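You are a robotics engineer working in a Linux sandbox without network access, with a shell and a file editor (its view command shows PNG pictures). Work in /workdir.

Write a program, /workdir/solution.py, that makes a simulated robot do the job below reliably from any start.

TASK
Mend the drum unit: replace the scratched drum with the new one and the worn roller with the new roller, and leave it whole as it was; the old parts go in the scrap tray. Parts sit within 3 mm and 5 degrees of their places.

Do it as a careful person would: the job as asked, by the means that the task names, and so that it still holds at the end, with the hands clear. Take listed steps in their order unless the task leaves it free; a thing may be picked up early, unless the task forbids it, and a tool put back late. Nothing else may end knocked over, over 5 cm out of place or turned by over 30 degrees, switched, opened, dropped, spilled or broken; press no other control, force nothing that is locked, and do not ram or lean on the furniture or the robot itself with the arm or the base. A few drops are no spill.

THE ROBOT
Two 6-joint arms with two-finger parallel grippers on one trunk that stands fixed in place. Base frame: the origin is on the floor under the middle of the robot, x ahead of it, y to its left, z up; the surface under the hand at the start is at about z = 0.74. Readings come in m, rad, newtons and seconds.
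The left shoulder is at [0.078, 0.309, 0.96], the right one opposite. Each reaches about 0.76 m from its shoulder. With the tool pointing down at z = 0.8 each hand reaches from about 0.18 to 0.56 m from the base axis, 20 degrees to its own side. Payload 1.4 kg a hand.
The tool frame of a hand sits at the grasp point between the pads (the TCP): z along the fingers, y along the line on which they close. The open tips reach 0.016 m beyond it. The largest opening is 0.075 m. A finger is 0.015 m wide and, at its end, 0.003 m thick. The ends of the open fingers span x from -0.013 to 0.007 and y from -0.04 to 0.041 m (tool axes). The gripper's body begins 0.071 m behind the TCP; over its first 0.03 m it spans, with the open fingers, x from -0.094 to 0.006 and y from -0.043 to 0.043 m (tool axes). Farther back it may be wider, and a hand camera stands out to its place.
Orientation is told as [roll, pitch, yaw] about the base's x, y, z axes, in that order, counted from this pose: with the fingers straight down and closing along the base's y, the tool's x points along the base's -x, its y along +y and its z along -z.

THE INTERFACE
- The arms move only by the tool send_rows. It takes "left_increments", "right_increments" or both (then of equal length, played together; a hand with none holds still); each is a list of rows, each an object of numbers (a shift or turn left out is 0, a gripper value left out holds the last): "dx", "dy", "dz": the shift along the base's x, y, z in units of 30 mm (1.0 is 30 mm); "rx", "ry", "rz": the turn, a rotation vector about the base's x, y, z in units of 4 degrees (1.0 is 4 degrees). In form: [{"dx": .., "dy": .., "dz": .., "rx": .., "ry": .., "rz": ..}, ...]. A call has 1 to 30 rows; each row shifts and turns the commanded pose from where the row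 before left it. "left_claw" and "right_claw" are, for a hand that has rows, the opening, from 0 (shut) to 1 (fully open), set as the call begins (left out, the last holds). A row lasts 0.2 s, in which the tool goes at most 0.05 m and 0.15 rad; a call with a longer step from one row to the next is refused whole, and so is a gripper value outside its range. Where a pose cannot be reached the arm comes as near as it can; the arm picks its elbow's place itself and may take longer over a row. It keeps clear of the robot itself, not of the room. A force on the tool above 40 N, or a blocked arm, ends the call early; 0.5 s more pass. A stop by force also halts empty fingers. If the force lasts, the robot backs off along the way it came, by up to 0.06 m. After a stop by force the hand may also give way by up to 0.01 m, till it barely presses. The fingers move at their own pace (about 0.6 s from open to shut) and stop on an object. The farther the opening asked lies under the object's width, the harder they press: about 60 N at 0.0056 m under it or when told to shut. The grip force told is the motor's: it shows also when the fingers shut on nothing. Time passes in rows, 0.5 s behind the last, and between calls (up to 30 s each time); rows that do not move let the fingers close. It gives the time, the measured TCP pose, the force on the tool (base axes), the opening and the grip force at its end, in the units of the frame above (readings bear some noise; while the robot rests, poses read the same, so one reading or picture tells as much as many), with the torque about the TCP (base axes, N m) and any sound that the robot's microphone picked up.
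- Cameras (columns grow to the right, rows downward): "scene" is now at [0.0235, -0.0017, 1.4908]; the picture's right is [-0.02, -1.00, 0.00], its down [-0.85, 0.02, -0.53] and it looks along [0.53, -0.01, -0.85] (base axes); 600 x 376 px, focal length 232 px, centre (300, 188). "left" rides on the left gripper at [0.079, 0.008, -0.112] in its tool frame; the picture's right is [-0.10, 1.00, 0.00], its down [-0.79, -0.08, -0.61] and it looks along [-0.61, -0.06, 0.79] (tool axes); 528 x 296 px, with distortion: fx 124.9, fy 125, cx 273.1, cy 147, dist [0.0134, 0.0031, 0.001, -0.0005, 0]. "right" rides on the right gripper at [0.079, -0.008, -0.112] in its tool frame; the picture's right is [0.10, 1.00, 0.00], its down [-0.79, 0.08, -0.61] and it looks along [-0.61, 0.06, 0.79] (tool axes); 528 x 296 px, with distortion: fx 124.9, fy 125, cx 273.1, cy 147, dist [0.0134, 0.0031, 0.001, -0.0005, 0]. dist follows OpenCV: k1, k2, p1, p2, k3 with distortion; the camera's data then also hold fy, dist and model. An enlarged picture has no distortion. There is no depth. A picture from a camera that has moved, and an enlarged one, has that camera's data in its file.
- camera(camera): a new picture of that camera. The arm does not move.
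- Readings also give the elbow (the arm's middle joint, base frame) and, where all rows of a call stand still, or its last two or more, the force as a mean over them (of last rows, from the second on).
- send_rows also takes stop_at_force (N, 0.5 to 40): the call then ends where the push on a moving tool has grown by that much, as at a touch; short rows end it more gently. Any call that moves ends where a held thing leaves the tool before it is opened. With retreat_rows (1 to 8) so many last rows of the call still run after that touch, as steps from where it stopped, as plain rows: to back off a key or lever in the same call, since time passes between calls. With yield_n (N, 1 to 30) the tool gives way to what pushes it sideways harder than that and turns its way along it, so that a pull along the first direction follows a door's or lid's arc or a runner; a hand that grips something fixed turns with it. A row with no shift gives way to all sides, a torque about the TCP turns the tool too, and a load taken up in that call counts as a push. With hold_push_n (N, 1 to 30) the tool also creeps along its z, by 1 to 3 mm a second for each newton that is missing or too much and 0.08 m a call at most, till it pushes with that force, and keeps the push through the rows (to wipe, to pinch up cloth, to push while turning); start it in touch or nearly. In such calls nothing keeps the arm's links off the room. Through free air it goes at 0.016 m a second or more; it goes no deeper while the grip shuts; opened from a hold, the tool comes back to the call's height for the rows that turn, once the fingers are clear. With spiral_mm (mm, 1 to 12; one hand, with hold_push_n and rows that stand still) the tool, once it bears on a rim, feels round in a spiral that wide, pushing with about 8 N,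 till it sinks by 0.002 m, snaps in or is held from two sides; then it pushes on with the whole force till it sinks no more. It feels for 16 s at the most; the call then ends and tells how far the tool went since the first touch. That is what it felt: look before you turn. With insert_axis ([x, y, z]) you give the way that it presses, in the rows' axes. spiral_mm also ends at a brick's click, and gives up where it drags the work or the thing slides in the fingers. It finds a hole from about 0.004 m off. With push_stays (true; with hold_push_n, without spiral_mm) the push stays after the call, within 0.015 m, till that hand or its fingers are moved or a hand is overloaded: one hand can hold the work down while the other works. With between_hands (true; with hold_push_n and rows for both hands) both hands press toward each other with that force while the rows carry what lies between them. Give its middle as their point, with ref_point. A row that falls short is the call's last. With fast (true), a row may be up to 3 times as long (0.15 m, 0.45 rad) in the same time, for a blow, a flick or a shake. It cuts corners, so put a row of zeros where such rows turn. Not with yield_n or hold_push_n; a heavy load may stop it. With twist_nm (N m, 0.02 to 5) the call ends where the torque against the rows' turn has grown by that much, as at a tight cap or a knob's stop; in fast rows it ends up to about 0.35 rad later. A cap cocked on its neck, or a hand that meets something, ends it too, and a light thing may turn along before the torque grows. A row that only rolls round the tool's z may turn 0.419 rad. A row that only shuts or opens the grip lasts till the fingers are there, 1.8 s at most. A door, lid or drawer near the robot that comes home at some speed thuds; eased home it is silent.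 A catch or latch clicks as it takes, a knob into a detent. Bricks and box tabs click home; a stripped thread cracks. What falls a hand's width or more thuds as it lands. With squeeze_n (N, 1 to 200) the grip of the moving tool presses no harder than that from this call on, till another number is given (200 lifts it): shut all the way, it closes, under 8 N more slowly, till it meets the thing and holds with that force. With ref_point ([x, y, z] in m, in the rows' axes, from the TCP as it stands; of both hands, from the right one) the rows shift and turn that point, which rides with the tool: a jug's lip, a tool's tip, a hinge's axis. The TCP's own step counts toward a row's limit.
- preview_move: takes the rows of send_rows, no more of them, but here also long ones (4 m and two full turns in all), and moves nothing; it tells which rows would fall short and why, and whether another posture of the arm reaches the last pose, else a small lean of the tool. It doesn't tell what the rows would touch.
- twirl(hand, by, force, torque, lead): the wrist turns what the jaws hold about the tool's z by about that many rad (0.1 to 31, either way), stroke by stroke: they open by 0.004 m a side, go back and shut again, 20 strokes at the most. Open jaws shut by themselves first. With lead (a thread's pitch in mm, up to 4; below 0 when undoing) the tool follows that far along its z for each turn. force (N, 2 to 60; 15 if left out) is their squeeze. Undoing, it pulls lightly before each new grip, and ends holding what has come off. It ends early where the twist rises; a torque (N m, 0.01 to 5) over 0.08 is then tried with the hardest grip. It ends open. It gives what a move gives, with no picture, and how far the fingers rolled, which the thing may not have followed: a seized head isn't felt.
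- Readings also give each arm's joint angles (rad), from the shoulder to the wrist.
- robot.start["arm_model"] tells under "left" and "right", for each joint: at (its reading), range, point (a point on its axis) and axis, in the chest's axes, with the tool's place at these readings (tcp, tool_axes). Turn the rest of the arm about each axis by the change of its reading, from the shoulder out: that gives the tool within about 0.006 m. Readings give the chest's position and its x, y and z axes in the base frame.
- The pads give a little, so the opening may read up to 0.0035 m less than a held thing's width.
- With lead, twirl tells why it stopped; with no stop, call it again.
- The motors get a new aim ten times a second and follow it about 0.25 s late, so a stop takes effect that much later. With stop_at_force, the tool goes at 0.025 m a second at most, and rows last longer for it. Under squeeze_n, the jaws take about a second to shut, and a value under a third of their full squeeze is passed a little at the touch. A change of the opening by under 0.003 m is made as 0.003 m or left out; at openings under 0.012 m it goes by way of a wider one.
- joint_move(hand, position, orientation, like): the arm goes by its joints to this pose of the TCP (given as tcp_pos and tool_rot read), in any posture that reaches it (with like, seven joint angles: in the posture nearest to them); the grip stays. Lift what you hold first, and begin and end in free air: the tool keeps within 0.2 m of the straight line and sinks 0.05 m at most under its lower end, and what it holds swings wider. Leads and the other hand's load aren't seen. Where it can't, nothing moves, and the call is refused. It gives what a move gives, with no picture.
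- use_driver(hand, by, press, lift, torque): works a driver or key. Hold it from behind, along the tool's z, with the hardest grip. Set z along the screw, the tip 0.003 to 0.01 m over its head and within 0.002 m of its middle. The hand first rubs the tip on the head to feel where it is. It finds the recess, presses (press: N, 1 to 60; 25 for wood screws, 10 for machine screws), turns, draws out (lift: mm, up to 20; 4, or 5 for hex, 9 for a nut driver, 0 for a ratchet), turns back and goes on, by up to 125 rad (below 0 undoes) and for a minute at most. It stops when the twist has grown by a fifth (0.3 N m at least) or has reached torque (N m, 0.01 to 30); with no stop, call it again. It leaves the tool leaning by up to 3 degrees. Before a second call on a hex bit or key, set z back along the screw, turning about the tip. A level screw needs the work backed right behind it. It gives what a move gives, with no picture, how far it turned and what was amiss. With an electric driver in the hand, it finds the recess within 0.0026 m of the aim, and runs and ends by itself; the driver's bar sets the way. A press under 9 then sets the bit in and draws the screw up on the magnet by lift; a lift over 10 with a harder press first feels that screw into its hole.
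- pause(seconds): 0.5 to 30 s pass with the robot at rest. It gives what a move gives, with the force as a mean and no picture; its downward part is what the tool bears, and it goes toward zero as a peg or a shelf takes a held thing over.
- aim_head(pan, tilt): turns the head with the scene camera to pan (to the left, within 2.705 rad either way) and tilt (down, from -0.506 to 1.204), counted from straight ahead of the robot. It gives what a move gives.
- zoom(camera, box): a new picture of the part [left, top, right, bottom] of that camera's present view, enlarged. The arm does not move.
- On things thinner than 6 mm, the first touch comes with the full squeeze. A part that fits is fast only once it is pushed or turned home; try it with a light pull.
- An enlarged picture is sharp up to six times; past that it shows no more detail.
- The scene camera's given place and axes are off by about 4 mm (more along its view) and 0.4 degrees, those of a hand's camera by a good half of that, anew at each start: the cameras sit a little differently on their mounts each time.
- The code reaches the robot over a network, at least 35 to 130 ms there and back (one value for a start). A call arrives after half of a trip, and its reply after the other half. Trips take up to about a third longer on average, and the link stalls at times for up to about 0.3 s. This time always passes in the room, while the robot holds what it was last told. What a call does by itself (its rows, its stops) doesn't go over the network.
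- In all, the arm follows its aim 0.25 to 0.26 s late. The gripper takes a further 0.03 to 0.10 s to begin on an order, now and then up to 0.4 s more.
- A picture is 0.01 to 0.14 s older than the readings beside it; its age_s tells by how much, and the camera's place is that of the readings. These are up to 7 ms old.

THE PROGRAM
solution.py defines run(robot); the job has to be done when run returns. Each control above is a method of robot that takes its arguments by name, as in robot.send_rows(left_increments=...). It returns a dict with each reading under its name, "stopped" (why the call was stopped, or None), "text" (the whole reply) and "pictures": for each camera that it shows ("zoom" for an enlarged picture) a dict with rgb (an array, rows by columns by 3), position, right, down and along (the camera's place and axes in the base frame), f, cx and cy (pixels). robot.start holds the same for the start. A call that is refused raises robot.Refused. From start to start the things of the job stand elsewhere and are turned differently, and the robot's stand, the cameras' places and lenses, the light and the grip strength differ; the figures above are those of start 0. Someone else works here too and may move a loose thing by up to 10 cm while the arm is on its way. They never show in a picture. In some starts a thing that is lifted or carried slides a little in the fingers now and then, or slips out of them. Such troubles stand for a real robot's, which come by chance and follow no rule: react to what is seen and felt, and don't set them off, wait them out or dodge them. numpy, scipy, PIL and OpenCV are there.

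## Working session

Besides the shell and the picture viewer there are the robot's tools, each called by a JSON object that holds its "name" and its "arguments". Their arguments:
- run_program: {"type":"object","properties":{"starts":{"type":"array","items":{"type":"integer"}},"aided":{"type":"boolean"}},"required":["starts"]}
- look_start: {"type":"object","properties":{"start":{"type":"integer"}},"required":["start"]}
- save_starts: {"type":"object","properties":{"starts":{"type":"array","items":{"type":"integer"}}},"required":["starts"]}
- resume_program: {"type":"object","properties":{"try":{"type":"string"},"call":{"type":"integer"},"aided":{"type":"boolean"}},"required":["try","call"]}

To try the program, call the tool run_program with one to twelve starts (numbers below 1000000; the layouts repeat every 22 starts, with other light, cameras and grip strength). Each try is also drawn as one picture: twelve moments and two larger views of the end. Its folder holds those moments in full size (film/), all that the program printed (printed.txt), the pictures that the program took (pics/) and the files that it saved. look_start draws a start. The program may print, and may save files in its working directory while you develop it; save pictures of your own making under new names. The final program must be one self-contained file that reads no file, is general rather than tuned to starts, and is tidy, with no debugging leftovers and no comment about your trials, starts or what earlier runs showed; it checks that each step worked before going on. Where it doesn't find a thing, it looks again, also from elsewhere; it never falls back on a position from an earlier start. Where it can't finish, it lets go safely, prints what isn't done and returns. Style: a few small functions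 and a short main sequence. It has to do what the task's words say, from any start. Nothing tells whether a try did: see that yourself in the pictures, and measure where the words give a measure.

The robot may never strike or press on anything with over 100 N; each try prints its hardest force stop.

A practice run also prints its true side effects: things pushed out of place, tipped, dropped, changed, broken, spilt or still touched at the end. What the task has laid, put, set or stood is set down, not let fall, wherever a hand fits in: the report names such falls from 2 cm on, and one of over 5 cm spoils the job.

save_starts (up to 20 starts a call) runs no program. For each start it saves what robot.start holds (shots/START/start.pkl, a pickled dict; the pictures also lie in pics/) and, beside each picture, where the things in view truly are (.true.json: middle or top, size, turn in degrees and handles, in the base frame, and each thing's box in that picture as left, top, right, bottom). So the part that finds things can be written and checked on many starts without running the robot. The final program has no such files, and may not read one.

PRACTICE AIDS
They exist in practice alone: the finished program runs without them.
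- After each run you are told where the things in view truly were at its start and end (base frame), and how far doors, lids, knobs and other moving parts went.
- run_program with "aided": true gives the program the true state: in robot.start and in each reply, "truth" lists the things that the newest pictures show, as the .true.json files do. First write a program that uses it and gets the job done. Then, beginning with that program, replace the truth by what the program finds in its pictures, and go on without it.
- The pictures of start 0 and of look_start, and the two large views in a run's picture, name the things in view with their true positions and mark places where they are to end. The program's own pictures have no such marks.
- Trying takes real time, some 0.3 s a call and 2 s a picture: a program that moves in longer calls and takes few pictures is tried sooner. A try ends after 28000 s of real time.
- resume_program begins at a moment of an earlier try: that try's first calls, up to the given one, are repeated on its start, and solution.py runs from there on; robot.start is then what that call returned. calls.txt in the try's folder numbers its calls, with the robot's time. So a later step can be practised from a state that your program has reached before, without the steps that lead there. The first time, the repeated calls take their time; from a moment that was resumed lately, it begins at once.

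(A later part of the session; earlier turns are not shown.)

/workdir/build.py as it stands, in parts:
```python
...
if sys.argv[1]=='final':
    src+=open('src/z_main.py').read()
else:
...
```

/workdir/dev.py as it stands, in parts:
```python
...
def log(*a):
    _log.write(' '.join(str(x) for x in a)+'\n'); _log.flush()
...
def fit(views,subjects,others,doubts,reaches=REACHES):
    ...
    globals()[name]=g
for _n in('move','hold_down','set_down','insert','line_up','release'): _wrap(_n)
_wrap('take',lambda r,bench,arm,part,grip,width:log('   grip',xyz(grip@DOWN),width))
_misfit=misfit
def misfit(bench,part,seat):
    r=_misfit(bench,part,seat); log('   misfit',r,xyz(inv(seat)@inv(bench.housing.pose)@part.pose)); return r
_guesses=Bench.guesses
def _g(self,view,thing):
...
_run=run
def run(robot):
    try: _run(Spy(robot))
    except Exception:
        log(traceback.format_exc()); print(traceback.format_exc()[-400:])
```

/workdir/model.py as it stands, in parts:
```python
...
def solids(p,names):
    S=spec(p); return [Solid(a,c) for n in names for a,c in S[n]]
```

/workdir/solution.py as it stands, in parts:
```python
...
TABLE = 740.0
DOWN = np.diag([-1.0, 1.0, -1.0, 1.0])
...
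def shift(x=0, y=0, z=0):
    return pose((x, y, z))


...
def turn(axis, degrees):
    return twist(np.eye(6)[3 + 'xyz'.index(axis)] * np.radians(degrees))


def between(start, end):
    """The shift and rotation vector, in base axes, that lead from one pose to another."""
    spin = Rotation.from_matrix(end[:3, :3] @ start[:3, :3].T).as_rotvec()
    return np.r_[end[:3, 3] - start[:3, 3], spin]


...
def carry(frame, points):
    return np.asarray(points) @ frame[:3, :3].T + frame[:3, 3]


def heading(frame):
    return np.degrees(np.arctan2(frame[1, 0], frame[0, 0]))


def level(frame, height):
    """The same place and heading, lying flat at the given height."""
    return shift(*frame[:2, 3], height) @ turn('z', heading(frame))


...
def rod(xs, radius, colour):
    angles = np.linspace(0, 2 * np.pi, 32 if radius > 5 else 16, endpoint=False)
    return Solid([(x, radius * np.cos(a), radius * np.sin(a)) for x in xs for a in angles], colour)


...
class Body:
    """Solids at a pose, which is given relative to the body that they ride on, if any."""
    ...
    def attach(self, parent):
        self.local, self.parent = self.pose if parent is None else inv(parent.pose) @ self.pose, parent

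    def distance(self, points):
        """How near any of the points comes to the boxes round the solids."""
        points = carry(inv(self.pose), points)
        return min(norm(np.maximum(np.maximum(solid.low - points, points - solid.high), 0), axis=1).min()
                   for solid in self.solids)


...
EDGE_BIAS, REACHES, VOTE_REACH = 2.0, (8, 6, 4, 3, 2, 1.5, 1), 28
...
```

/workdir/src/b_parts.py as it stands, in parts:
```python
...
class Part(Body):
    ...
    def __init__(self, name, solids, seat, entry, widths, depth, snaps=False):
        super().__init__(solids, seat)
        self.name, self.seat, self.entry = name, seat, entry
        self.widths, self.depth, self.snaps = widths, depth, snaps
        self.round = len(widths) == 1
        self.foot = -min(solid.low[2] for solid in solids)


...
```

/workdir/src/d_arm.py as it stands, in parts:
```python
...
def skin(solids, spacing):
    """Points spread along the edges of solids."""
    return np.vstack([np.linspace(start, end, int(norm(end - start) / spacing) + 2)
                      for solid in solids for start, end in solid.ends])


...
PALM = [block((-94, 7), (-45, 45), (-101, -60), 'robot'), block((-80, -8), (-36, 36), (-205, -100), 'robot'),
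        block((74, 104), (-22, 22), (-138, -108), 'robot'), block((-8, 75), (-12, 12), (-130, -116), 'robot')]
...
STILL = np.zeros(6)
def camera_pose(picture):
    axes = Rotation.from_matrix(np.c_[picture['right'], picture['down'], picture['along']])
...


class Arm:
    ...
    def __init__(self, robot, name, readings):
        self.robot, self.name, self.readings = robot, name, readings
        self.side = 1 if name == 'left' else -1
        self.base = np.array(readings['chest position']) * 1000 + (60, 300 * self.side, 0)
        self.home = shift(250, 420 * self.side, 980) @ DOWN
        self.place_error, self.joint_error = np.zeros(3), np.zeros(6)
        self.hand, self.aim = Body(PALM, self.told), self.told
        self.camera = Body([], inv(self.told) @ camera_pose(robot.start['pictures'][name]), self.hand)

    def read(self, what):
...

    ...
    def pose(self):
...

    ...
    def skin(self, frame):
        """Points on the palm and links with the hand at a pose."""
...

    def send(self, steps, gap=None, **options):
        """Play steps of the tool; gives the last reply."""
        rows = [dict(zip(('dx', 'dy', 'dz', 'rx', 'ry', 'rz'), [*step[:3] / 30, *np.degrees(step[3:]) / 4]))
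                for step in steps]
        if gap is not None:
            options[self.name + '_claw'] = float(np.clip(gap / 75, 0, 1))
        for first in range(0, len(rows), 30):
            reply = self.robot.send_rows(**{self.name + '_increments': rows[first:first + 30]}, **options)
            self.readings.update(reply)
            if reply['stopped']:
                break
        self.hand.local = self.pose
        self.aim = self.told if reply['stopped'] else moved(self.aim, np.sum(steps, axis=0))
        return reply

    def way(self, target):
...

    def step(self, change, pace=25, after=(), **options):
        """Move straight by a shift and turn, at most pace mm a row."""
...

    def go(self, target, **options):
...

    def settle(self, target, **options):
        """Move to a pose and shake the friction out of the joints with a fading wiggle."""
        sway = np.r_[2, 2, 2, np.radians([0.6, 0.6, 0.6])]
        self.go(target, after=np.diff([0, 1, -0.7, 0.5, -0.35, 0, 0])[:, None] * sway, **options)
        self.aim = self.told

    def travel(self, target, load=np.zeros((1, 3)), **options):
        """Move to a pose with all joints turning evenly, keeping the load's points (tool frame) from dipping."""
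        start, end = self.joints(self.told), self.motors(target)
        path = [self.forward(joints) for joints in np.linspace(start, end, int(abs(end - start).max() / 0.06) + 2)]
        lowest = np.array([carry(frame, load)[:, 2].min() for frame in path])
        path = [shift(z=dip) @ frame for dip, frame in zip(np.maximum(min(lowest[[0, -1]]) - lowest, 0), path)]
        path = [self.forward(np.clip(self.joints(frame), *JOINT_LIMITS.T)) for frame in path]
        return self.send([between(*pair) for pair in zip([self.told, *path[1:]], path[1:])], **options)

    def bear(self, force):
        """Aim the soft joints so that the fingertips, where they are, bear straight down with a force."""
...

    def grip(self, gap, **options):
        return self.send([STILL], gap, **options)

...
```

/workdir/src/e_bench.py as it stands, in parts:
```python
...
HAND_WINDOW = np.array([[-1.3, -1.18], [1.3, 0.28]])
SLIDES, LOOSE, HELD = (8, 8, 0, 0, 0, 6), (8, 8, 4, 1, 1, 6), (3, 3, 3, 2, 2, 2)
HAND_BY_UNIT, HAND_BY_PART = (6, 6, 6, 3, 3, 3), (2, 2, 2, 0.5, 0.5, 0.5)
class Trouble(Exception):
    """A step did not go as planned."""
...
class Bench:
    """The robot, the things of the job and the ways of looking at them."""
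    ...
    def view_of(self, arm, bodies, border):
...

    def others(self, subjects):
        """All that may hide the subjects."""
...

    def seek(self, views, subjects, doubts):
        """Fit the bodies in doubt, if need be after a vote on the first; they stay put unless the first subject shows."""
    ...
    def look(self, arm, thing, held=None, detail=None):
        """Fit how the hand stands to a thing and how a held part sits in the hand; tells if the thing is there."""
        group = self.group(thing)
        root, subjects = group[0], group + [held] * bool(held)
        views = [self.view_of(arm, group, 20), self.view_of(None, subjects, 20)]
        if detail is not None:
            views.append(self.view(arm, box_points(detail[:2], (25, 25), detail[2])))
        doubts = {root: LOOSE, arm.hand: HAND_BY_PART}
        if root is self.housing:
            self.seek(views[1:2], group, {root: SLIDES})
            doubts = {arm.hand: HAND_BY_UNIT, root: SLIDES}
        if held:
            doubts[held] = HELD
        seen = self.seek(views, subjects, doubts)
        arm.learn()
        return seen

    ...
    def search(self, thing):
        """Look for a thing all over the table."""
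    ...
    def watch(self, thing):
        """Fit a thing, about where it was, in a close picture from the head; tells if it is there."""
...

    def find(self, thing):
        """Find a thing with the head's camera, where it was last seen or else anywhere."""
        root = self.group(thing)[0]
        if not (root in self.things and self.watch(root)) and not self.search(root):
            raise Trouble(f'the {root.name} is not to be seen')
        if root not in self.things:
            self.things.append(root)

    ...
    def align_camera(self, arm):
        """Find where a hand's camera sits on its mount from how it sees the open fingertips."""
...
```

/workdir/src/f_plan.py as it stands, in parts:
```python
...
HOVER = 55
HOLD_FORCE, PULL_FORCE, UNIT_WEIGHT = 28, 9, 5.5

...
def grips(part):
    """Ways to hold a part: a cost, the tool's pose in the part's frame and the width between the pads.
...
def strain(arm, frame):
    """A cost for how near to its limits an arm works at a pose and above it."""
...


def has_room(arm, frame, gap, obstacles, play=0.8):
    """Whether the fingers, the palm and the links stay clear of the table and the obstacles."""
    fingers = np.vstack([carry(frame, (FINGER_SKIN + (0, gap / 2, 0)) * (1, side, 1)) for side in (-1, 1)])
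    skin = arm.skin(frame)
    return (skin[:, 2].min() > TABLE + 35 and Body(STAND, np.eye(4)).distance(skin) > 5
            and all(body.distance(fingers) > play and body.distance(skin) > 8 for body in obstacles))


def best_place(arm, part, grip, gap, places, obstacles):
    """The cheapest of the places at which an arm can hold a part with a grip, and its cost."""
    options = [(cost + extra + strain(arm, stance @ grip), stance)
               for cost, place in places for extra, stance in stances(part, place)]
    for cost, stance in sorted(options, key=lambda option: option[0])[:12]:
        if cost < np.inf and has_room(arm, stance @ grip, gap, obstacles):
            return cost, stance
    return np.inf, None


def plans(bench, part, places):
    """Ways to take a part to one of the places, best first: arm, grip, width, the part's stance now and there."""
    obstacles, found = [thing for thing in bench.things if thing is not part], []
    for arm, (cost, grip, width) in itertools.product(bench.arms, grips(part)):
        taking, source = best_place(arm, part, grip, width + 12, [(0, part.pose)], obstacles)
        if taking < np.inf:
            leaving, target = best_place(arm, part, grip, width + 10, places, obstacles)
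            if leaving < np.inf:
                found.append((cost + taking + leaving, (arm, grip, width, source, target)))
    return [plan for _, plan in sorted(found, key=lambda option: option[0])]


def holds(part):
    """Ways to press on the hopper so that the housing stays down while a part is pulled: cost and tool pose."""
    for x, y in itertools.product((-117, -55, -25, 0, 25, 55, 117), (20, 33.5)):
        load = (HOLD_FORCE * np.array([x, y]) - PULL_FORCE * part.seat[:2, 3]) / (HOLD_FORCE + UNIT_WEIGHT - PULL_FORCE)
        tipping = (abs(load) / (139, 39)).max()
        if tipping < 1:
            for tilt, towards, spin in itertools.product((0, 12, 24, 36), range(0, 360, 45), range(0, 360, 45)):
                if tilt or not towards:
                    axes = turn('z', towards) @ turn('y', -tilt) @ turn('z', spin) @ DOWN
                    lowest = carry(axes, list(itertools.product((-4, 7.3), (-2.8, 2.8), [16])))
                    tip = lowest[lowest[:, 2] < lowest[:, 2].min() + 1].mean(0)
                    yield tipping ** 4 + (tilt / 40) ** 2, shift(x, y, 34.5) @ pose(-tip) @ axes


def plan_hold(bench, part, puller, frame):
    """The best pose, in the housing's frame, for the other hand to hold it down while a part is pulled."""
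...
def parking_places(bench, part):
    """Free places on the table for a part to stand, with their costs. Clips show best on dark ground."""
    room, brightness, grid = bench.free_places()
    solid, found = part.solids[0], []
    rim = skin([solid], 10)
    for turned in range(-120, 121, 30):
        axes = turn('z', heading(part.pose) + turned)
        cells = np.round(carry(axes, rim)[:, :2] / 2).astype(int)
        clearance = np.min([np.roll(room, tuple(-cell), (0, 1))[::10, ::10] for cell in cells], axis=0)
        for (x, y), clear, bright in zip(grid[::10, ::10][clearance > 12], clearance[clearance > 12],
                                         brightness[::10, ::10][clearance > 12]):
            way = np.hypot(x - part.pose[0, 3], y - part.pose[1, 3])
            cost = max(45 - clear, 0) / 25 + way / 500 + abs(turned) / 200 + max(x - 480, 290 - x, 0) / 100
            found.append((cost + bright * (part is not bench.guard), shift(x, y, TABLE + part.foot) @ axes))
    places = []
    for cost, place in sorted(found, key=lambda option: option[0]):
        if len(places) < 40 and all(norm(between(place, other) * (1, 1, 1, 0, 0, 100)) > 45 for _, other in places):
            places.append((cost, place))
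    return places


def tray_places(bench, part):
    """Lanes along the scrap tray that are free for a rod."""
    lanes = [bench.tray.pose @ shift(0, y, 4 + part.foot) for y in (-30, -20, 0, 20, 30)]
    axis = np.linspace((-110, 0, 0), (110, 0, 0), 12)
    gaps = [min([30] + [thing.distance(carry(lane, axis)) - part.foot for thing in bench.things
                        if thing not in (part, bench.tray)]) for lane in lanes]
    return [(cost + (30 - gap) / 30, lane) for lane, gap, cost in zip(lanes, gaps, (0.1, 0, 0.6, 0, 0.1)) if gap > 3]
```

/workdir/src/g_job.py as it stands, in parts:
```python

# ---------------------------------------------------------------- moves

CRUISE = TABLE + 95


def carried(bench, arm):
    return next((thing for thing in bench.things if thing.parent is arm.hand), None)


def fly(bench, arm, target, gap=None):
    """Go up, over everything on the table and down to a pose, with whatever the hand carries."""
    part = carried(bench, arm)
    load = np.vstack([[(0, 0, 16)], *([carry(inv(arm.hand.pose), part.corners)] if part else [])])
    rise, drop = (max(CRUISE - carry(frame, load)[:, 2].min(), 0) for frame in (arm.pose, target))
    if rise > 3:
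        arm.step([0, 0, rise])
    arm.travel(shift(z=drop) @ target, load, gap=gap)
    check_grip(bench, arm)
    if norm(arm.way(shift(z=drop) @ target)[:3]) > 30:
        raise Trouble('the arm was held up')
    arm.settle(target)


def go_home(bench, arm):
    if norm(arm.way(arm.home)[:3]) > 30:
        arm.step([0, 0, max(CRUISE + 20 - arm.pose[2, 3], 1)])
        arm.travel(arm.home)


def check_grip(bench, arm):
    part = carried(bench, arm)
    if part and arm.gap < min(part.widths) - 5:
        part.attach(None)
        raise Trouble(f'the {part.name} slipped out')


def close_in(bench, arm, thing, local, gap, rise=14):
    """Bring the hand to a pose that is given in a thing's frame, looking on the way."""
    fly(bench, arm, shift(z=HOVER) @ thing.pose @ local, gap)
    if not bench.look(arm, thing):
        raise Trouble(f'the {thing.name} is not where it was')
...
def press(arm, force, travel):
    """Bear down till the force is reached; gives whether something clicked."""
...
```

```bash
cd /workdir && python3 - <<'E'
s=open('src/d_arm.py').read()
a=s.index("    def settle("); b=s.index("    def travel(")
s=s[:a]+'''    def settle(self, target, tolerance=0.7, **options):
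        """Move to a pose and nudge the arm, which friction holds back, till it is there."""
        self.go(target, **options)
        for _ in range(7):
            error = self.way(target)
            if norm(error * (1, 1, 0.5, 80, 80, 80)) < tolerance or self.force() > 8:
                break
            self.step(0.8 * error, after=[STILL])
        self.aim = self.told

'''+s[b:]
s=s.replace("""            self.readings.update(reply)
""","""            self.readings.update(reply)
            self.snapped |= 'snap' in reply['text']
""")
s=s.replace("        self.hand, self.aim = Body(PALM, self.told), self.told\n","        self.aim, self.touch, self.snapped = self.told, None, False\n        self.hand = Body(PALM, self.told)\n")
s=s.replace('''    def grip(self, gap''','''    def press(self, force):
        """Go down till something is met, and bear on it with a force or till it snaps home."""
        for _ in range(8):
            if self.force() > 4:
                break
            self.step([0, 0, -2], after=[STILL] * 2)
        self.touch, load = shift(z=1.5) @ self.aim, self.force()
        while 4 < self.force() < force - 3 and load < 1.4 * force and not self.snapped:
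            load += np.clip(0.6 * (force - self.force()), 3, 6)
            if self.bear(load)['stopped']:
                break

    def ease(self):
        """Take back a press."""
        if self.touch is not None:
            self.step(between(self.aim, self.touch), pace=6)
        self.touch = None

    def grip(self, gap''')
open('src/d_arm.py','w').write(s)

s=open('src/b_parts.py').read()
s=s.replace("        self.round = len(widths) == 1\n","        self.round, self.fast = len(widths) == 1, False\n")
open('src/b_parts.py','w').write(s)

s=open('src/e_bench.py').read()
s=s.replace("SLIDES, LOOSE, HELD = (8, 8, 0, 0, 0, 6), (8, 8, 4, 1, 1, 6), (3, 3, 3, 2, 2, 2)","SLIDES, HELD = (8, 8, 0, 0, 0, 6), (3, 3, 3, 2, 2, 2)\nLOOSE, LOOSE_ROD = (8, 8, 1, 1, 1, 6), (8, 8, 4, 0, 0.5, 4)")
s=s.replace("""        doubts = {root: LOOSE, arm.hand: HAND_BY_PART}
        if root is self.housing:
            self.seek(views[1:2], group, {root: SLIDES})
            doubts = {arm.hand: HAND_BY_UNIT, root: SLIDES}
""","""        if root is self.housing:
            self.seek(views[1:2], group, {root: SLIDES})
            doubts = {arm.hand: HAND_BY_UNIT, root: SLIDES}
        else:
            doubts = {root: LOOSE_ROD if root.round else LOOSE, arm.hand: HAND_BY_PART}
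""")
s=s.replace("""    def find(self, thing):""",'''    def seated(self, part):
        """Whether the head's camera sees a part in its seat; if so, it is taken to be there."""
        before, part.parent, part.local = (part.parent, part.local), self.housing, part.seat
        view = self.view_of(None, [part], 15)
        match = fit([view], [part], self.others([part]), {part: (1, 1, 1, 1, 1, 1)}, REACHES[2:])[part]
        there = match > 0.4 and self.misfit(part, part.seat).max() < 2.5
        part.parent, part.local = (self.housing, part.seat) if there else before
        return there

    def misfit(self, part, seat):
        """How far the ends of a part are from those of a seat, along the housing's axes."""
        ends = np.array([part.solids[0].low, part.solids[0].high]) * (1, not part.round, 0)
        return abs(carry(inv(self.housing.pose) @ part.pose, ends) - carry(seat, ends)).max(0)

    def find(self, thing):''')
open('src/e_bench.py','w').write(s)

s=open('src/f_plan.py').read()
s=s.replace("""def best_place(arm, part, grip, gap, places, obstacles):""","""def best_place(bench, arm, part, grip, gap, places):""")
s=s.replace("""    options = [(cost + extra + strain(arm, stance @ grip), stance)""","""    obstacles = [thing for thing in bench.things if thing is not part]
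    options = [(cost + extra + strain(arm, stance @ grip), stance)""")
a=s.index("def plans("); b=s.index("def holds(")
s=s[:a]+'''def plans(bench, part, places):
    """Ways to take a part so that it can go to one of the places, best first: arm, grip, width, the part's stance."""
    found = []
    for arm, (cost, grip, width) in itertools.product(bench.arms, grips(part)):
        taking, stance = best_place(bench, arm, part, grip, width + 12, [(0, part.pose)])
        if taking < np.inf:
            leaving, _ = best_place(bench, arm, part, grip, width + 10, places)
            if leaving < np.inf:
                found.append((cost + taking + leaving, (arm, grip, width, stance)))
    return [plan for _, plan in sorted(found, key=lambda option: option[0])]


'''+s[b:]
s=s.replace("""        axes = turn('z', heading(part.pose) + turned)""","""        axes = turn('z', heading(seat) + turned)""").replace("    solid, found = part.solids[0], []\n    rim = skin([solid], 10)\n","    rim, seat, found = skin(part.solids[:1], 10), bench.housing.pose @ part.seat, []\n").replace("np.hypot(x - part.pose[0, 3], y - part.pose[1, 3])","np.hypot(x - seat[0, 3], y - seat[1, 3])").replace("bright * (part is not bench.guard)","2.5 * bright * (part in bench.clips)")
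s=s.replace('''    """Lanes along the scrap tray that are free for a rod."""
''','''    """Lanes along the scrap tray that are free for a rod."""
    bench.find(bench.tray)
''')
s+='''

def seat_places(bench, part):
    return [(0, bench.housing.pose @ part.seat)]
'''
open('src/f_plan.py','w').write(s)

open('src/g_job.py','w').write('''

# ---------------------------------------------------------------- moves

CRUISE = TABLE + 92


def carried(bench, arm):
    return next((thing for thing in bench.things if thing.parent is arm.hand), None)


def carrier(bench, part):
    return next((arm for arm in bench.arms if part.parent is arm.hand), None)


def check_grip(bench, arm):
    part = carried(bench, arm)
    if part and arm.gap < min(part.widths) - 5:
        part.attach(None)
        bench.things.remove(part)
        raise Trouble(f'the {part.name} slipped out')


def fly(bench, arm, target, gap=None):
    """Go up, over everything on the table and down to a pose, with whatever the hand carries."""
    part = carried(bench, arm)
    load = np.vstack([[(0, 0, 16)], *([carry(inv(arm.hand.pose), part.corners)] if part else [])])
    rise, drop = (max(CRUISE - carry(frame, load)[:, 2].min(), 0) for frame in (arm.pose, target))
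    if rise > 3:
        arm.step([0, 0, rise])
    arm.travel(shift(z=drop) @ target, load, gap=gap)
    check_grip(bench, arm)
    if norm(arm.way(shift(z=drop) @ target)[:3]) > 30:
        raise Trouble('the arm was held up')
    arm.settle(target, 4)
    check_grip(bench, arm)


def withdraw(bench, arm):
    """Take an arm straight up and out of the head's view."""
    arm.ease()
    if norm(arm.way(arm.home)[:3]) > 30:
        arm.step([0, 0, max(CRUISE + 30 - arm.pose[2, 3], 1)], pace=12)
        arm.travel(arm.home)


def close_in(bench, arm, thing, local, gap, rise=14):
    """Bring the hand to a pose that is given in a thing's frame, looking on the way."""
    fly(bench, arm, shift(z=HOVER) @ thing.pose @ local, gap)
    if not bench.look(arm, thing):
        raise Trouble(f'the {thing.name} is not where it was')
    for _ in range(4):
        arm.settle(shift(z=rise) @ thing.pose @ local, 1.5)
        if not bench.look(arm, thing, detail=(thing.pose @ local @ shift(z=16))[:3, 3]):
            raise Trouble(f'the {thing.name} is lost from sight')
        error = arm.way(shift(z=rise) @ thing.pose @ local)
        if norm(error[:2]) < 3 and norm(error[3:]) < 0.03:
            break
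    arm.settle(shift(z=4) @ thing.pose @ local, pace=8)
    arm.go(thing.pose @ local, pace=3)


def hold_down(bench, arm, hold):
    close_in(bench, arm, bench.housing, hold, 0, rise=35)
    arm.snapped = False
    arm.press(HOLD_FORCE)
    if arm.force() < HOLD_FORCE - 8:
        raise Trouble('the finger found no hold on the housing')


def take(bench, arm, part, grip, width):
    """Grip a part and lift it clear."""
    close_in(bench, arm, part, grip, width + 12)
    arm.grip(0)
    if abs(arm.gap + 1 - width) > 3:
        arm.grip(width + 12)
        raise Trouble(f'the grip missed the {part.name}')
    lift = part.entry + 14 if part.parent is bench.housing else 20
    part.attach(arm.hand)
    part.fast = False
    arm.step([0, 0, lift], pace=3, after=[STILL] * 2)
    check_grip(bench, arm)
    if arm.force() < -7:
        arm.step([0, 0, -lift], pace=3)
        release(bench, arm, part)
        raise Trouble(f'the {part.name} is stuck')


def pick_up(bench, part, places):
    """Take a part so that it can go to one of the places; the other hand holds the housing against a pull."""
    snapped = part.snaps and part.parent is bench.housing
    for arm, grip, width, stance in plans(bench, part, places)[:12]:
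        hold = plan_hold(bench, part, arm, stance @ grip) if snapped else None
        if hold or not snapped:
            part.local = part.local @ inv(part.pose) @ stance
            if hold:
                hold_down(bench, *hold)
            take(bench, arm, part, grip, width)
            if hold:
                withdraw(bench, hold[0])
            return True
    return False


def release(bench, arm, part):
    part.attach(None)
    arm.grip(arm.gap + 11)
    arm.step([0, 0, 35], pace=8)


def set_down(bench, arm, part, place):
    """Lower a part till it rests on what is under it and let go."""
    fly(bench, arm, shift(z=40) @ place @ inv(part.local))
    arm.settle(shift(z=9) @ place @ inv(part.local), 2, pace=10)
    for _ in range(3):
        arm.step([0, 0, place[2, 3] - 8 - part.pose[2, 3]], pace=3, stop_at_force=5)
        if part.pose[2, 3] < place[2, 3] + 3.5:
            break
    check_grip(bench, arm)
    release(bench, arm, part)
    part.local = level(part.pose, place[2, 3])


def line_up(bench, arm, part, seat, rise):
    """Hold a part over its seat, correcting till the camera sees it there."""
    focus = seat @ shift(-122 * part.round)
    for _ in range(6):
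        arm.settle(shift(z=rise) @ bench.housing.pose @ seat @ inv(part.local))
        check_grip(bench, arm)
        detail = None if part is bench.guard else (shift(z=rise - 8) @ bench.housing.pose @ focus)[:3, 3]
        if not bench.look(arm, bench.housing, held=part, detail=detail):
            raise Trouble('the housing is lost from sight')
        if (bench.misfit(part, shift(z=rise) @ seat) < (0.8, 1.5 if part.round else 0.8, 2.5)).all():
            return


def sink(bench, arm, part, seat, rise):
    """Lower a part into the housing and see that it has followed."""
    arm.go(shift(z=rise) @ bench.housing.pose @ seat @ inv(part.local), pace=3)
    check_grip(bench, arm)
    bench.look(arm, bench.housing, held=part)
    if bench.misfit(part, shift(z=rise) @ seat)[2] > (4.5 if part.round else 7.5):
        arm.step([0, 0, part.entry + 10 - rise], pace=4)
        raise Trouble(f'the {part.name} caught on the housing')


def insert(bench, arm, part, place):
    """Put a part into the housing, push it home if it snaps, and let go."""
    seat = inv(bench.housing.pose) @ place
    fly(bench, arm, shift(z=part.entry + 25) @ place @ inv(part.local))
    if not bench.look(arm, bench.housing, held=part):
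        raise Trouble('the housing is not where it was')
    line_up(bench, arm, part, seat, part.entry + 5)
    arm.snapped, grip = False, inv(part.local)
    for rise in (part.entry - 14, 0) if part.round else (0,):
        sink(bench, arm, part, seat, rise)
    if part.snaps:
        arm.press(PUSH_FORCE)
        arm.ease()
    release(bench, arm, part)
    part.parent, part.local = bench.housing, part.seat
    for force in (PUSH_FORCE + 2, PUSH_FORCE + 7):
        if part.snaps and not arm.snapped:
            close_in(bench, arm, part, shift(z=part.depth + 7.4) @ grip, 0)
            arm.press(force)
            arm.ease()
    part.fast = arm.snapped or not part.snaps


# ---------------------------------------------------------------- the job

def is_parked(bench, part):
    return part.parent is None and bench.housing.distance(part.corners) > 10


def is_scrapped(bench, part):
    return (abs(carry(inv(bench.tray.pose), part.corners)[:, :2]) < (152, 57)).all()


def is_mounted(bench, part):
    return part.fast and part.parent is bench.housing


PARK, SCRAP = (parking_places, set_down, is_parked), (tray_places, set_down, is_scrapped)
MOUNT = seat_places, insert, is_mounted


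def locate(bench, part):
    """Find the housing and a part: where it was left, in its seat or anywhere."""
    bench.find(bench.housing)
    if part.parent is bench.housing:
        if bench.seated(part):
            return
    elif part in bench.things and bench.watch(part):
        return
    if part in bench.things:
        bench.things.remove(part)
    part.attach(None)
    if bench.seated(part):
        bench.things.append(part)
    else:
        bench.find(part)


def advance(bench, part, goal):
    """Take a part to its goal or, if no hand can do that in one go, to a free place on the table."""
    for places, leave, _ in (goal, PARK):
        places = places(bench, part)
        if carrier(bench, part) or pick_up(bench, part, places):
            arm = carrier(bench, part)
            _, place = best_place(bench, arm, part, inv(part.local), arm.gap + 10, places, play=-1)
            if place is not None:
                return leave(bench, arm, part, place)
    raise Trouble(f'no hand can move the {part.name}')


def bring(bench, part, goal):
    """Work on a part till it is seen at its goal."""
    for _ in range(8):
        try:
            if carrier(bench, part):
                check_grip(bench, carrier(bench, part))
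                bench.find(bench.housing)
            else:
                locate(bench, part)
                if goal[2](bench, part):
                    return True
            advance(bench, part, goal)
        except (Trouble, bench.robot.Refused) as trouble:
            print(f'{part.name}: {trouble}')
        for arm in sorted(bench.arms, key=lambda arm: arm.touch is not None):
            withdraw(bench, arm)
    return False


def survey(bench):
    """Move the arms out of the view, find the things and set up the hands' cameras."""
    for arm in bench.arms:
        arm.travel(arm.home, gap=75)
    bench.robot.aim_head(pan=0.05, tilt=1.05)
    bench.scene = Body([], camera_pose(bench.robot.camera(camera='scene')['pictures']['scene']))
    if not bench.search(bench.housing):
        raise Trouble('the drum unit is not to be seen')
    for thing in (bench.tray, bench.new_drum, bench.new_roller):
        bench.find(thing)
    for arm in bench.arms:
        for y in (60, 160, 260):
            arm.travel(shift(270, bench.housing.pose[1, 3] + y * arm.side, CRUISE + 25) @ DOWN)
            if bench.align_camera(arm):
                break
        withdraw(bench, arm)
''')
open('src/z_main.py','w').write('''

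def run(robot):
    bench = Bench(robot)
    survey(bench)
    steps = [*((part, PARK) for part in (bench.guard, *bench.clips)),
             *((part, SCRAP) for part in (bench.old_drum, bench.worn_roller)),
             *((part, MOUNT) for part in (bench.new_roller, bench.new_drum, *bench.clips, bench.guard))]
    for part, goal in steps:
        if not bring(bench, part, goal):
            print('not done:', part.name)
            return
    print('done')
''')
s=open('src/f_plan.py').read()
s=s.replace("HOLD_FORCE, PULL_FORCE, UNIT_WEIGHT = 28, 9, 5.5","HOLD_FORCE, PULL_FORCE, PUSH_FORCE, UNIT_WEIGHT = 28, 9, 29, 5.5")
s=s.replace("def best_place(bench, arm, part, grip, gap, places):","def best_place(bench, arm, part, grip, gap, places, play=0.8):").replace("has_room(arm, stance @ grip, gap, obstacles):","has_room(arm, stance @ grip, gap, obstacles, play):").replace("def has_room(arm, frame, gap, obstacles, play=0.8):","def has_room(arm, frame, gap, obstacles, play):")
open('src/f_plan.py','w').write(s)
d=open('dev.py').read()
d=d.replace("('move','hold_down','set_down','insert','line_up','release')","('bring','hold_down','set_down','insert','line_up','release','sink')")
d=d.replace("""_misfit=misfit
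def misfit(bench,part,seat):""","""_misfit=Bench.misfit
def misfit(bench,part,seat):""").replace("_guesses=Bench.guesses","""Bench.misfit=misfit
_print=print
def print(*a): log('PRINT',*a); _print(*a)
_guesses=Bench.guesses""").replace("print(traceback.format_exc()[-400:])","_print(traceback.format_exc()[-200:])")
open('dev.py','w').write(d)
E
python3 build.py dev && python3 -c "import ast;ast.parse(open('solution.py').read())"
```

```text
(no output)
```

{"name": "run_program", "arguments": {"starts": [0,1,2,3,4,5], "aided": true}}

```text
start 0: the program ran to its end; ended at 223 s after 169 calls; force stops 1, the hardest at 62 N; side effects: none; picture: runs/021_start0/film.png
truly, at the start (base frame, m): drum housing middle [0.441, -0.073, 0.77], turned -88.0 degrees; new roller middle [0.486, 0.13, 0.758], turned 15.0 degrees; new drum middle [0.474, 0.173, 0.764], turned 15.0 degrees; drum guard middle [0.436, -0.073, 0.796], turned -88.0 degrees; bearing clip middle [0.418, 0.055, 0.802], turned -88.0 degrees; bearing clip middle [0.425, -0.201, 0.802], turned -88.0 degrees; scratched drum middle [0.422, -0.073, 0.784], turned -88.0 degrees; scrap top [0.555, -0.313, 0.744], turned -90.0 degrees; memory card middle [0.435, 0.312, 0.761], turned -90.0 degrees; memory card middle [0.47, 0.312, 0.761], turned -90.0 degrees; push pin middle [0.512, 0.369, 0.766], turned 90.0 degrees; push pin middle [0.512, 0.331, 0.766], turned 90.0 degrees; push pin middle [0.512, 0.293, 0.766], turned 90.0 degrees; main board middle [0.52, 0.54, 0.759], turned -90.0 degrees; scrap tray middle [0.555, -0.313, 0.756], turned -90.0 degrees; push pin middle [0.512, 0.255, 0.766], turned 90.0 degrees
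truly, at the end (base frame, m): drum housing middle [0.339, 0.112, 0.799], turned -98.0 degrees; new roller middle [0.492, 0.122, 0.758], turned 18.0 degrees; new drum middle [0.477, 0.171, 0.771], turned 22.0 degrees; drum guard middle [0.322, -0.072, 0.761], turned -88.0 degrees; bearing clip middle [0.33, 0.245, 0.806], turned -98.0 degrees; bearing clip middle [0.293, -0.007, 0.838], turned -98.0 degrees; scratched drum middle [0.317, 0.117, 0.806], turned -98.0 degrees; scrap top [0.555, -0.313, 0.744], turned -90.0 degrees; memory card middle [0.435, 0.312, 0.761], turned -90.0 degrees; memory card middle [0.47, 0.312, 0.761], turned -90.0 degrees; push pin middle [0.512, 0.369, 0.766], turned 90.0 degrees; push pin middle [0.512, 0.331, 0.766], turned 90.0 degrees; push pin middle [0.512, 0.293, 0.766], turned 90.0 degrees; memory carton middle [0.275, 0.14, 0.748], turned -98.0 degrees; push pin middle [0.512, 0.255, 0.766], turned 90.0 degrees; main board middle [0.52, 0.54, 0.759], turned -90.0 degrees
clip: the clip is stuck
clip: the housing is not to be seen
clip: the housing is not to be seen
clip: the housing is not to be seen
clip: the housing is not to be seen
clip: the housing is not to be seen
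clip: the housing is not to be seen
not done: clip

start 1: the program ran to its end; ended at 609 s after 499 calls; force stops 0; side effects: none; picture: runs/021_start1/film.png
truly, at the start (base frame, m): drum housing middle [0.428, 0.124, 0.77], turned -69.0 degrees; new roller middle [0.524, 0.341, 0.758], turned -8.0 degrees; new drum middle [0.53, 0.386, 0.764], turned -8.0 degrees; drum guard middle [0.424, 0.122, 0.796], turned -69.0 degrees; bearing clip middle [0.364, 0.237, 0.802], turned -69.0 degrees; bearing clip middle [0.456, -0.003, 0.802], turned -69.0 degrees; scratched drum middle [0.41, 0.117, 0.784], turned -69.0 degrees; scrap top [0.555, -0.113, 0.744], turned -90.0 degrees; memory carton middle [0.275, 0.34, 0.748], turned -98.0 degrees; roller rest middle [0.527, 0.366, 0.752], turned -8.0 degrees; push pin middle [0.512, 0.455, 0.766], turned 90.0 degrees; memory card middle [0.435, 0.512, 0.761], turned -90.0 degrees; scrap tray middle [0.555, -0.113, 0.756], turned -90.0 degrees; push pin middle [0.512, 0.493, 0.766], turned 90.0 degrees; memory card middle [0.47, 0.512, 0.761], turned -90.0 degrees; push pin middle [0.512, 0.531, 0.766], turned 90.0 degrees
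truly, at the end (base frame, m): drum housing middle [0.428, 0.126, 0.77], turned -69.0 degrees; new roller middle [0.41, 0.119, 0.766], turned -69.0 degrees; new drum middle [0.41, 0.118, 0.784], turned -69.0 degrees; drum guard middle [0.424, 0.124, 0.796], turned -69.0 degrees; bearing clip middle [0.364, 0.238, 0.803], turned -69.0 degrees; bearing clip middle [0.456, -0.001, 0.802], turned -71.0 degrees; scratched drum middle [0.564, -0.136, 0.756], turned 180.0 degrees; worn roller middle [0.558, -0.083, 0.75], turned -180.0 degrees; scrap top [0.555, -0.113, 0.744], turned -90.0 degrees; memory carton middle [0.275, 0.34, 0.748], turned -98.0 degrees; memory card middle [0.435, 0.512, 0.761], turned -90.0 degrees; memory card middle [0.47, 0.512, 0.761], turned -90.0 degrees; push pin middle [0.512, 0.455, 0.766], turned 90.0 degrees; push pin middle [0.512, 0.493, 0.766], turned 90.0 degrees; push pin middle [0.512, 0.531, 0.766], turned 90.0 degrees; push pin middle [0.512, 0.569, 0.766], turned 90.0 degrees
done

start 2: the program ran to its end; ended at 1023 s after 796 calls; force stops 2, the hardest at 47 N; side effects: none; picture: runs/021_start2/film.png
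truly, at the start (base frame, m): drum housing middle [0.412, 0.02, 0.77], turned -72.0 degrees; new roller middle [0.548, 0.215, 0.758], turned 8.0 degrees; new drum middle [0.471, 0.287, 0.752], turned -177.0 degrees; drum guard middle [0.408, 0.018, 0.796], turned -72.0 degrees; bearing clip middle [0.355, 0.136, 0.802], turned -72.0 degrees; bearing clip middle [0.433, -0.108, 0.802], turned -72.0 degrees; scratched drum middle [0.394, 0.014, 0.784], turned -72.0 degrees; scrap top [0.555, -0.213, 0.744], turned -90.0 degrees; memory carton middle [0.275, 0.24, 0.748], turned -98.0 degrees; roller rest middle [0.544, 0.24, 0.752], turned 8.0 degrees; push pin middle [0.512, 0.355, 0.766], turned 90.0 degrees; memory card middle [0.435, 0.412, 0.761], turned -90.0 degrees; push pin middle [0.512, 0.393, 0.766], turned 90.0 degrees; memory card middle [0.47, 0.412, 0.761], turned -90.0 degrees; scrap tray middle [0.555, -0.213, 0.756], turned -90.0 degrees; push pin middle [0.512, 0.431, 0.766], turned 90.0 degrees
truly, at the end (base frame, m): drum housing middle [0.3, -0.017, 0.77], turned -75.0 degrees; new roller middle [0.281, -0.022, 0.766], turned -75.0 degrees; new drum middle [0.281, -0.021, 0.784], turned 105.0 degrees; drum guard middle [0.295, -0.018, 0.796], turned -75.0 degrees; bearing clip middle [0.249, 0.102, 0.801], turned -75.0 degrees; bearing clip middle [0.314, -0.145, 0.803], turned -76.0 degrees; scratched drum middle [0.56, -0.228, 0.756], turned 180.0 degrees; worn roller middle [0.558, -0.178, 0.75], turned 179.0 degrees; scrap top [0.555, -0.212, 0.744], turned -90.0 degrees; memory card middle [0.435, 0.412, 0.761], turned -90.0 degrees; memory carton middle [0.275, 0.24, 0.748], turned -98.0 degrees; memory card middle [0.47, 0.412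, 0.761], turned -90.0 degrees; push pin middle [0.512, 0.431, 0.766], turned 90.0 degrees; push pin middle [0.512, 0.393, 0.766], turned 90.0 degrees; push pin middle [0.512, 0.469, 0.766], turned 90.0 degrees; push pin middle [0.512, 0.355, 0.766], turned 90.0 degrees
clip: the grip missed the clip
clip: the grip missed the clip
clip: the grip missed the clip
clip: the grip missed the clip
clip: the grip missed the clip
clip: the clip is stuck
new roller: the new roller slipped out
new roller: the new roller slipped out
done

start 3: the program ran to its end; ended at 598 s after 477 calls; force stops 0; side effects: none; picture: runs/021_start3/film.png
truly, at the start (base frame, m): drum housing middle [0.435, -0.067, 0.77], turned -98.0 degrees; new roller middle [0.523, 0.141, 0.758], turned 1.0 degrees; new drum middle [0.523, 0.186, 0.764], turned 1.0 degrees; drum guard middle [0.431, -0.066, 0.796], turned -98.0 degrees; bearing clip middle [0.435, 0.062, 0.802], turned -98.0 degrees; bearing clip middle [0.399, -0.191, 0.802], turned -98.0 degrees; scratched drum middle [0.417, -0.064, 0.784], turned -98.0 degrees; scrap top [0.555, -0.313, 0.744], turned -90.0 degrees; memory carton middle [0.275, 0.14, 0.748], turned -98.0 degrees; memory card middle [0.435, 0.312, 0.761], turned -90.0 degrees; roller rest middle [0.523, 0.166, 0.752], turned 1.0 degrees; push pin middle [0.512, 0.255, 0.766], turned 90.0 degrees; memory card middle [0.47, 0.312, 0.761], turned -90.0 degrees; push pin middle [0.512, 0.293, 0.766], turned 90.0 degrees; scrap tray middle [0.555, -0.313, 0.756], turned -90.0 degrees; push pin middle [0.512, 0.331, 0.766], turned 90.0 degrees
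truly, at the end (base frame, m): drum housing middle [0.437, -0.069, 0.77], turned -99.0 degrees; new roller middle [0.418, -0.065, 0.766], turned -98.0 degrees; new drum middle [0.418, -0.066, 0.784], turned -99.0 degrees; drum guard middle [0.3, -0.165, 0.761], turned -98.0 degrees; bearing clip middle [0.316, 0.253, 0.752], turned -98.0 degrees; bearing clip middle [0.555, -0.184, 0.752], turned -128.0 degrees; scratched drum middle [0.556, -0.332, 0.756], turned -179.0 degrees; worn roller middle [0.555, -0.282, 0.75], turned -180.0 degrees; scrap top [0.555, -0.314, 0.744], turned -90.0 degrees; memory card middle [0.435, 0.312, 0.761], turned -90.0 degrees; memory card middle [0.47, 0.312, 0.761], turned -90.0 degrees; push pin middle [0.512, 0.369, 0.766], turned 90.0 degrees; push pin middle [0.512, 0.331, 0.766], turned 90.0 degrees; push pin middle [0.512, 0.293, 0.766], turned 90.0 degrees; memory carton middle [0.275, 0.14, 0.748], turned -98.0 degrees; push pin middle [0.512, 0.255, 0.766], turned 90.0 degrees
clip: the grip missed the clip
clip: the clip is lost from sight
clip: the clip is lost from sight
clip: the clip is lost from sight
clip: the clip is lost from sight
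clip: the clip is lost from sight
clip: the clip is not where it was
clip: the clip is lost from sight
clip: the clip is lost from sight
not done: clip

start 4: the program ran to its end; ended at 839 s after 668 calls; force stops 0; side effects: none; picture: runs/021_start4/film.png
truly, at the start (base frame, m): drum housing middle [0.494, 0.05, 0.77], turned -52.0 degrees; new roller middle [0.589, 0.274, 0.758], turned -16.0 degrees; new drum middle [0.601, 0.317, 0.764], turned -16.0 degrees; drum guard middle [0.49, 0.048, 0.796], turned -52.0 degrees; bearing clip middle [0.4, 0.14, 0.802], turned -52.0 degrees; bearing clip middle [0.557, -0.063, 0.802], turned -52.0 degrees; scratched drum middle [0.478, 0.039, 0.784], turned -52.0 degrees; scrap top [0.605, -0.163, 0.744], turned -90.0 degrees; memory carton middle [0.325, 0.29, 0.748], turned -98.0 degrees; roller rest middle [0.596, 0.298, 0.752], turned -16.0 degrees; push pin middle [0.562, 0.405, 0.766], turned 90.0 degrees; memory card middle [0.485, 0.462, 0.761], turned -90.0 degrees; memory card middle [0.52, 0.462, 0.761], turned -90.0 degrees; push pin middle [0.562, 0.443, 0.766], turned 90.0 degrees; push pin middle [0.562, 0.481, 0.766], turned 90.0 degrees; cooler holder middle [0.58, 0.462, 0.749], turned -90.0 degrees
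truly, at the end (base frame, m): drum housing middle [0.498, 0.05, 0.77], turned -51.0 degrees; new roller middle [0.482, 0.038, 0.766], turned -51.0 degrees; new drum middle [0.483, 0.038, 0.784], turned -51.0 degrees; drum guard middle [0.494, 0.047, 0.796], turned -51.0 degrees; bearing clip middle [0.403, 0.138, 0.802], turned -52.0 degrees; bearing clip middle [0.563, -0.062, 0.802], turned -50.0 degrees; scratched drum middle [0.612, -0.181, 0.756], turned 180.0 degrees; worn roller middle [0.607, -0.126, 0.75], turned 0.0 degrees; scrap top [0.605, -0.161, 0.744], turned -91.0 degrees; memory carton middle [0.325, 0.29, 0.748], turned -98.0 degrees; memory card middle [0.485, 0.462, 0.761], turned -90.0 degrees; memory card middle [0.52, 0.462, 0.761], turned -90.0 degrees; push pin middle [0.562, 0.405, 0.766], turned 90.0 degrees; push pin middle [0.562, 0.443, 0.766], turned 90.0 degrees; push pin middle [0.562, 0.481, 0.766], turned 90.0 degrees; push pin middle [0.562, 0.519, 0.766], turned 90.0 degrees
done

start 5: the program ran to its end; ended at 528 s after 399 calls; force stops 0; side effects: none; picture: runs/021_start5/film.png
truly, at the start (base frame, m): drum housing middle [0.5, -0.085, 0.77], turned -67.0 degrees; new roller middle [0.542, 0.125, 0.758], turned -1.0 degrees; new drum middle [0.543, 0.17, 0.764], turned -1.0 degrees; drum guard middle [0.495, -0.087, 0.796], turned -67.0 degrees; bearing clip middle [0.433, 0.026, 0.802], turned -67.0 degrees; bearing clip middle [0.531, -0.21, 0.802], turned -67.0 degrees; scratched drum middle [0.482, -0.092, 0.784], turned -67.0 degrees; scrap top [0.555, -0.313, 0.744], turned -90.0 degrees; memory carton middle [0.275, 0.14, 0.748], turned -98.0 degrees; memory card middle [0.435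, 0.312, 0.761], turned -90.0 degrees; push pin middle [0.512, 0.255, 0.766], turned 90.0 degrees; roller rest middle [0.542, 0.15, 0.752], turned -1.0 degrees; scrap tray middle [0.555, -0.313, 0.756], turned -90.0 degrees; memory card middle [0.47, 0.312, 0.761], turned -90.0 degrees; push pin middle [0.512, 0.293, 0.766], turned 90.0 degrees; push pin middle [0.512, 0.331, 0.766], turned 90.0 degrees
truly, at the end (base frame, m): drum housing middle [0.502, -0.088, 0.77], turned -67.0 degrees; new roller middle [0.484, -0.095, 0.766], turned -67.0 degrees; new drum middle [0.484, -0.096, 0.784], turned -67.0 degrees; drum guard middle [0.316, -0.078, 0.761], turned -97.0 degrees; bearing clip middle [0.384, 0.294, 0.752], turned -63.0 degrees; bearing clip middle [0.453, -0.2, 0.752], turned -68.0 degrees; scratched drum middle [0.553, -0.332, 0.756], turned -179.0 degrees; worn roller middle [0.553, -0.281, 0.75], turned 180.0 degrees; scrap top [0.555, -0.313, 0.744], turned -90.0 degrees; memory card middle [0.435, 0.312, 0.761], turned -90.0 degrees; memory card middle [0.47, 0.312, 0.761], turned -90.0 degrees; push pin middle [0.512, 0.369, 0.766], turned 90.0 degrees; push pin middle [0.512, 0.331, 0.766], turned 90.0 degrees; push pin middle [0.512, 0.293, 0.766], turned 90.0 degrees; memory carton middle [0.275, 0.14, 0.748], turned -98.0 degrees; main board middle [0.52, 0.54, 0.759], turned -90.0 degrees
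clip: the clip is lost from sight
clip: the clip is not to be seen
clip: the clip is not to be seen
clip: the grip missed the clip
clip: the clip is not where it was
clip: the clip is not where it was
clip: the clip is not where it was
clip: the clip is lost from sight
not done: clip
```

```bash
cd /workdir && ls && wc -l src/*.py && ls runs | tail -20
```

```text
ba.py
ba1.pkl
ba2.pkl
ba2.py
build.py
dev.py
e.py
e1.py
exp_k.py
exp_s.py
lg.sh
lib.py
lib0.py
lib1.py
lib2.py
mk.py
model.py
old
pics
refit.py
runs
shots
solution.py
src
start0
t1.py
t2.py
t3.py
t4.py
t5.py
t6.py
t7.py
t8.py
tile.py
v
vis.py
  120 src/a_geom.py
   67 src/b_parts.py
  225 src/c_vision.py
  195 src/d_arm.py
  177 src/e_bench.py
  132 src/f_plan.py
  251 src/g_job.py
   13 src/z_main.py
 1180 total
009_start0
010_start0
011_start0
012_start0
013_start0
014_start0
015_start0
016_start0
017_start0
018_start0
019_start0
020_start1
020_start2
020_start3
021_start0
021_start1
021_start2
021_start3
021_start4
021_start5
```

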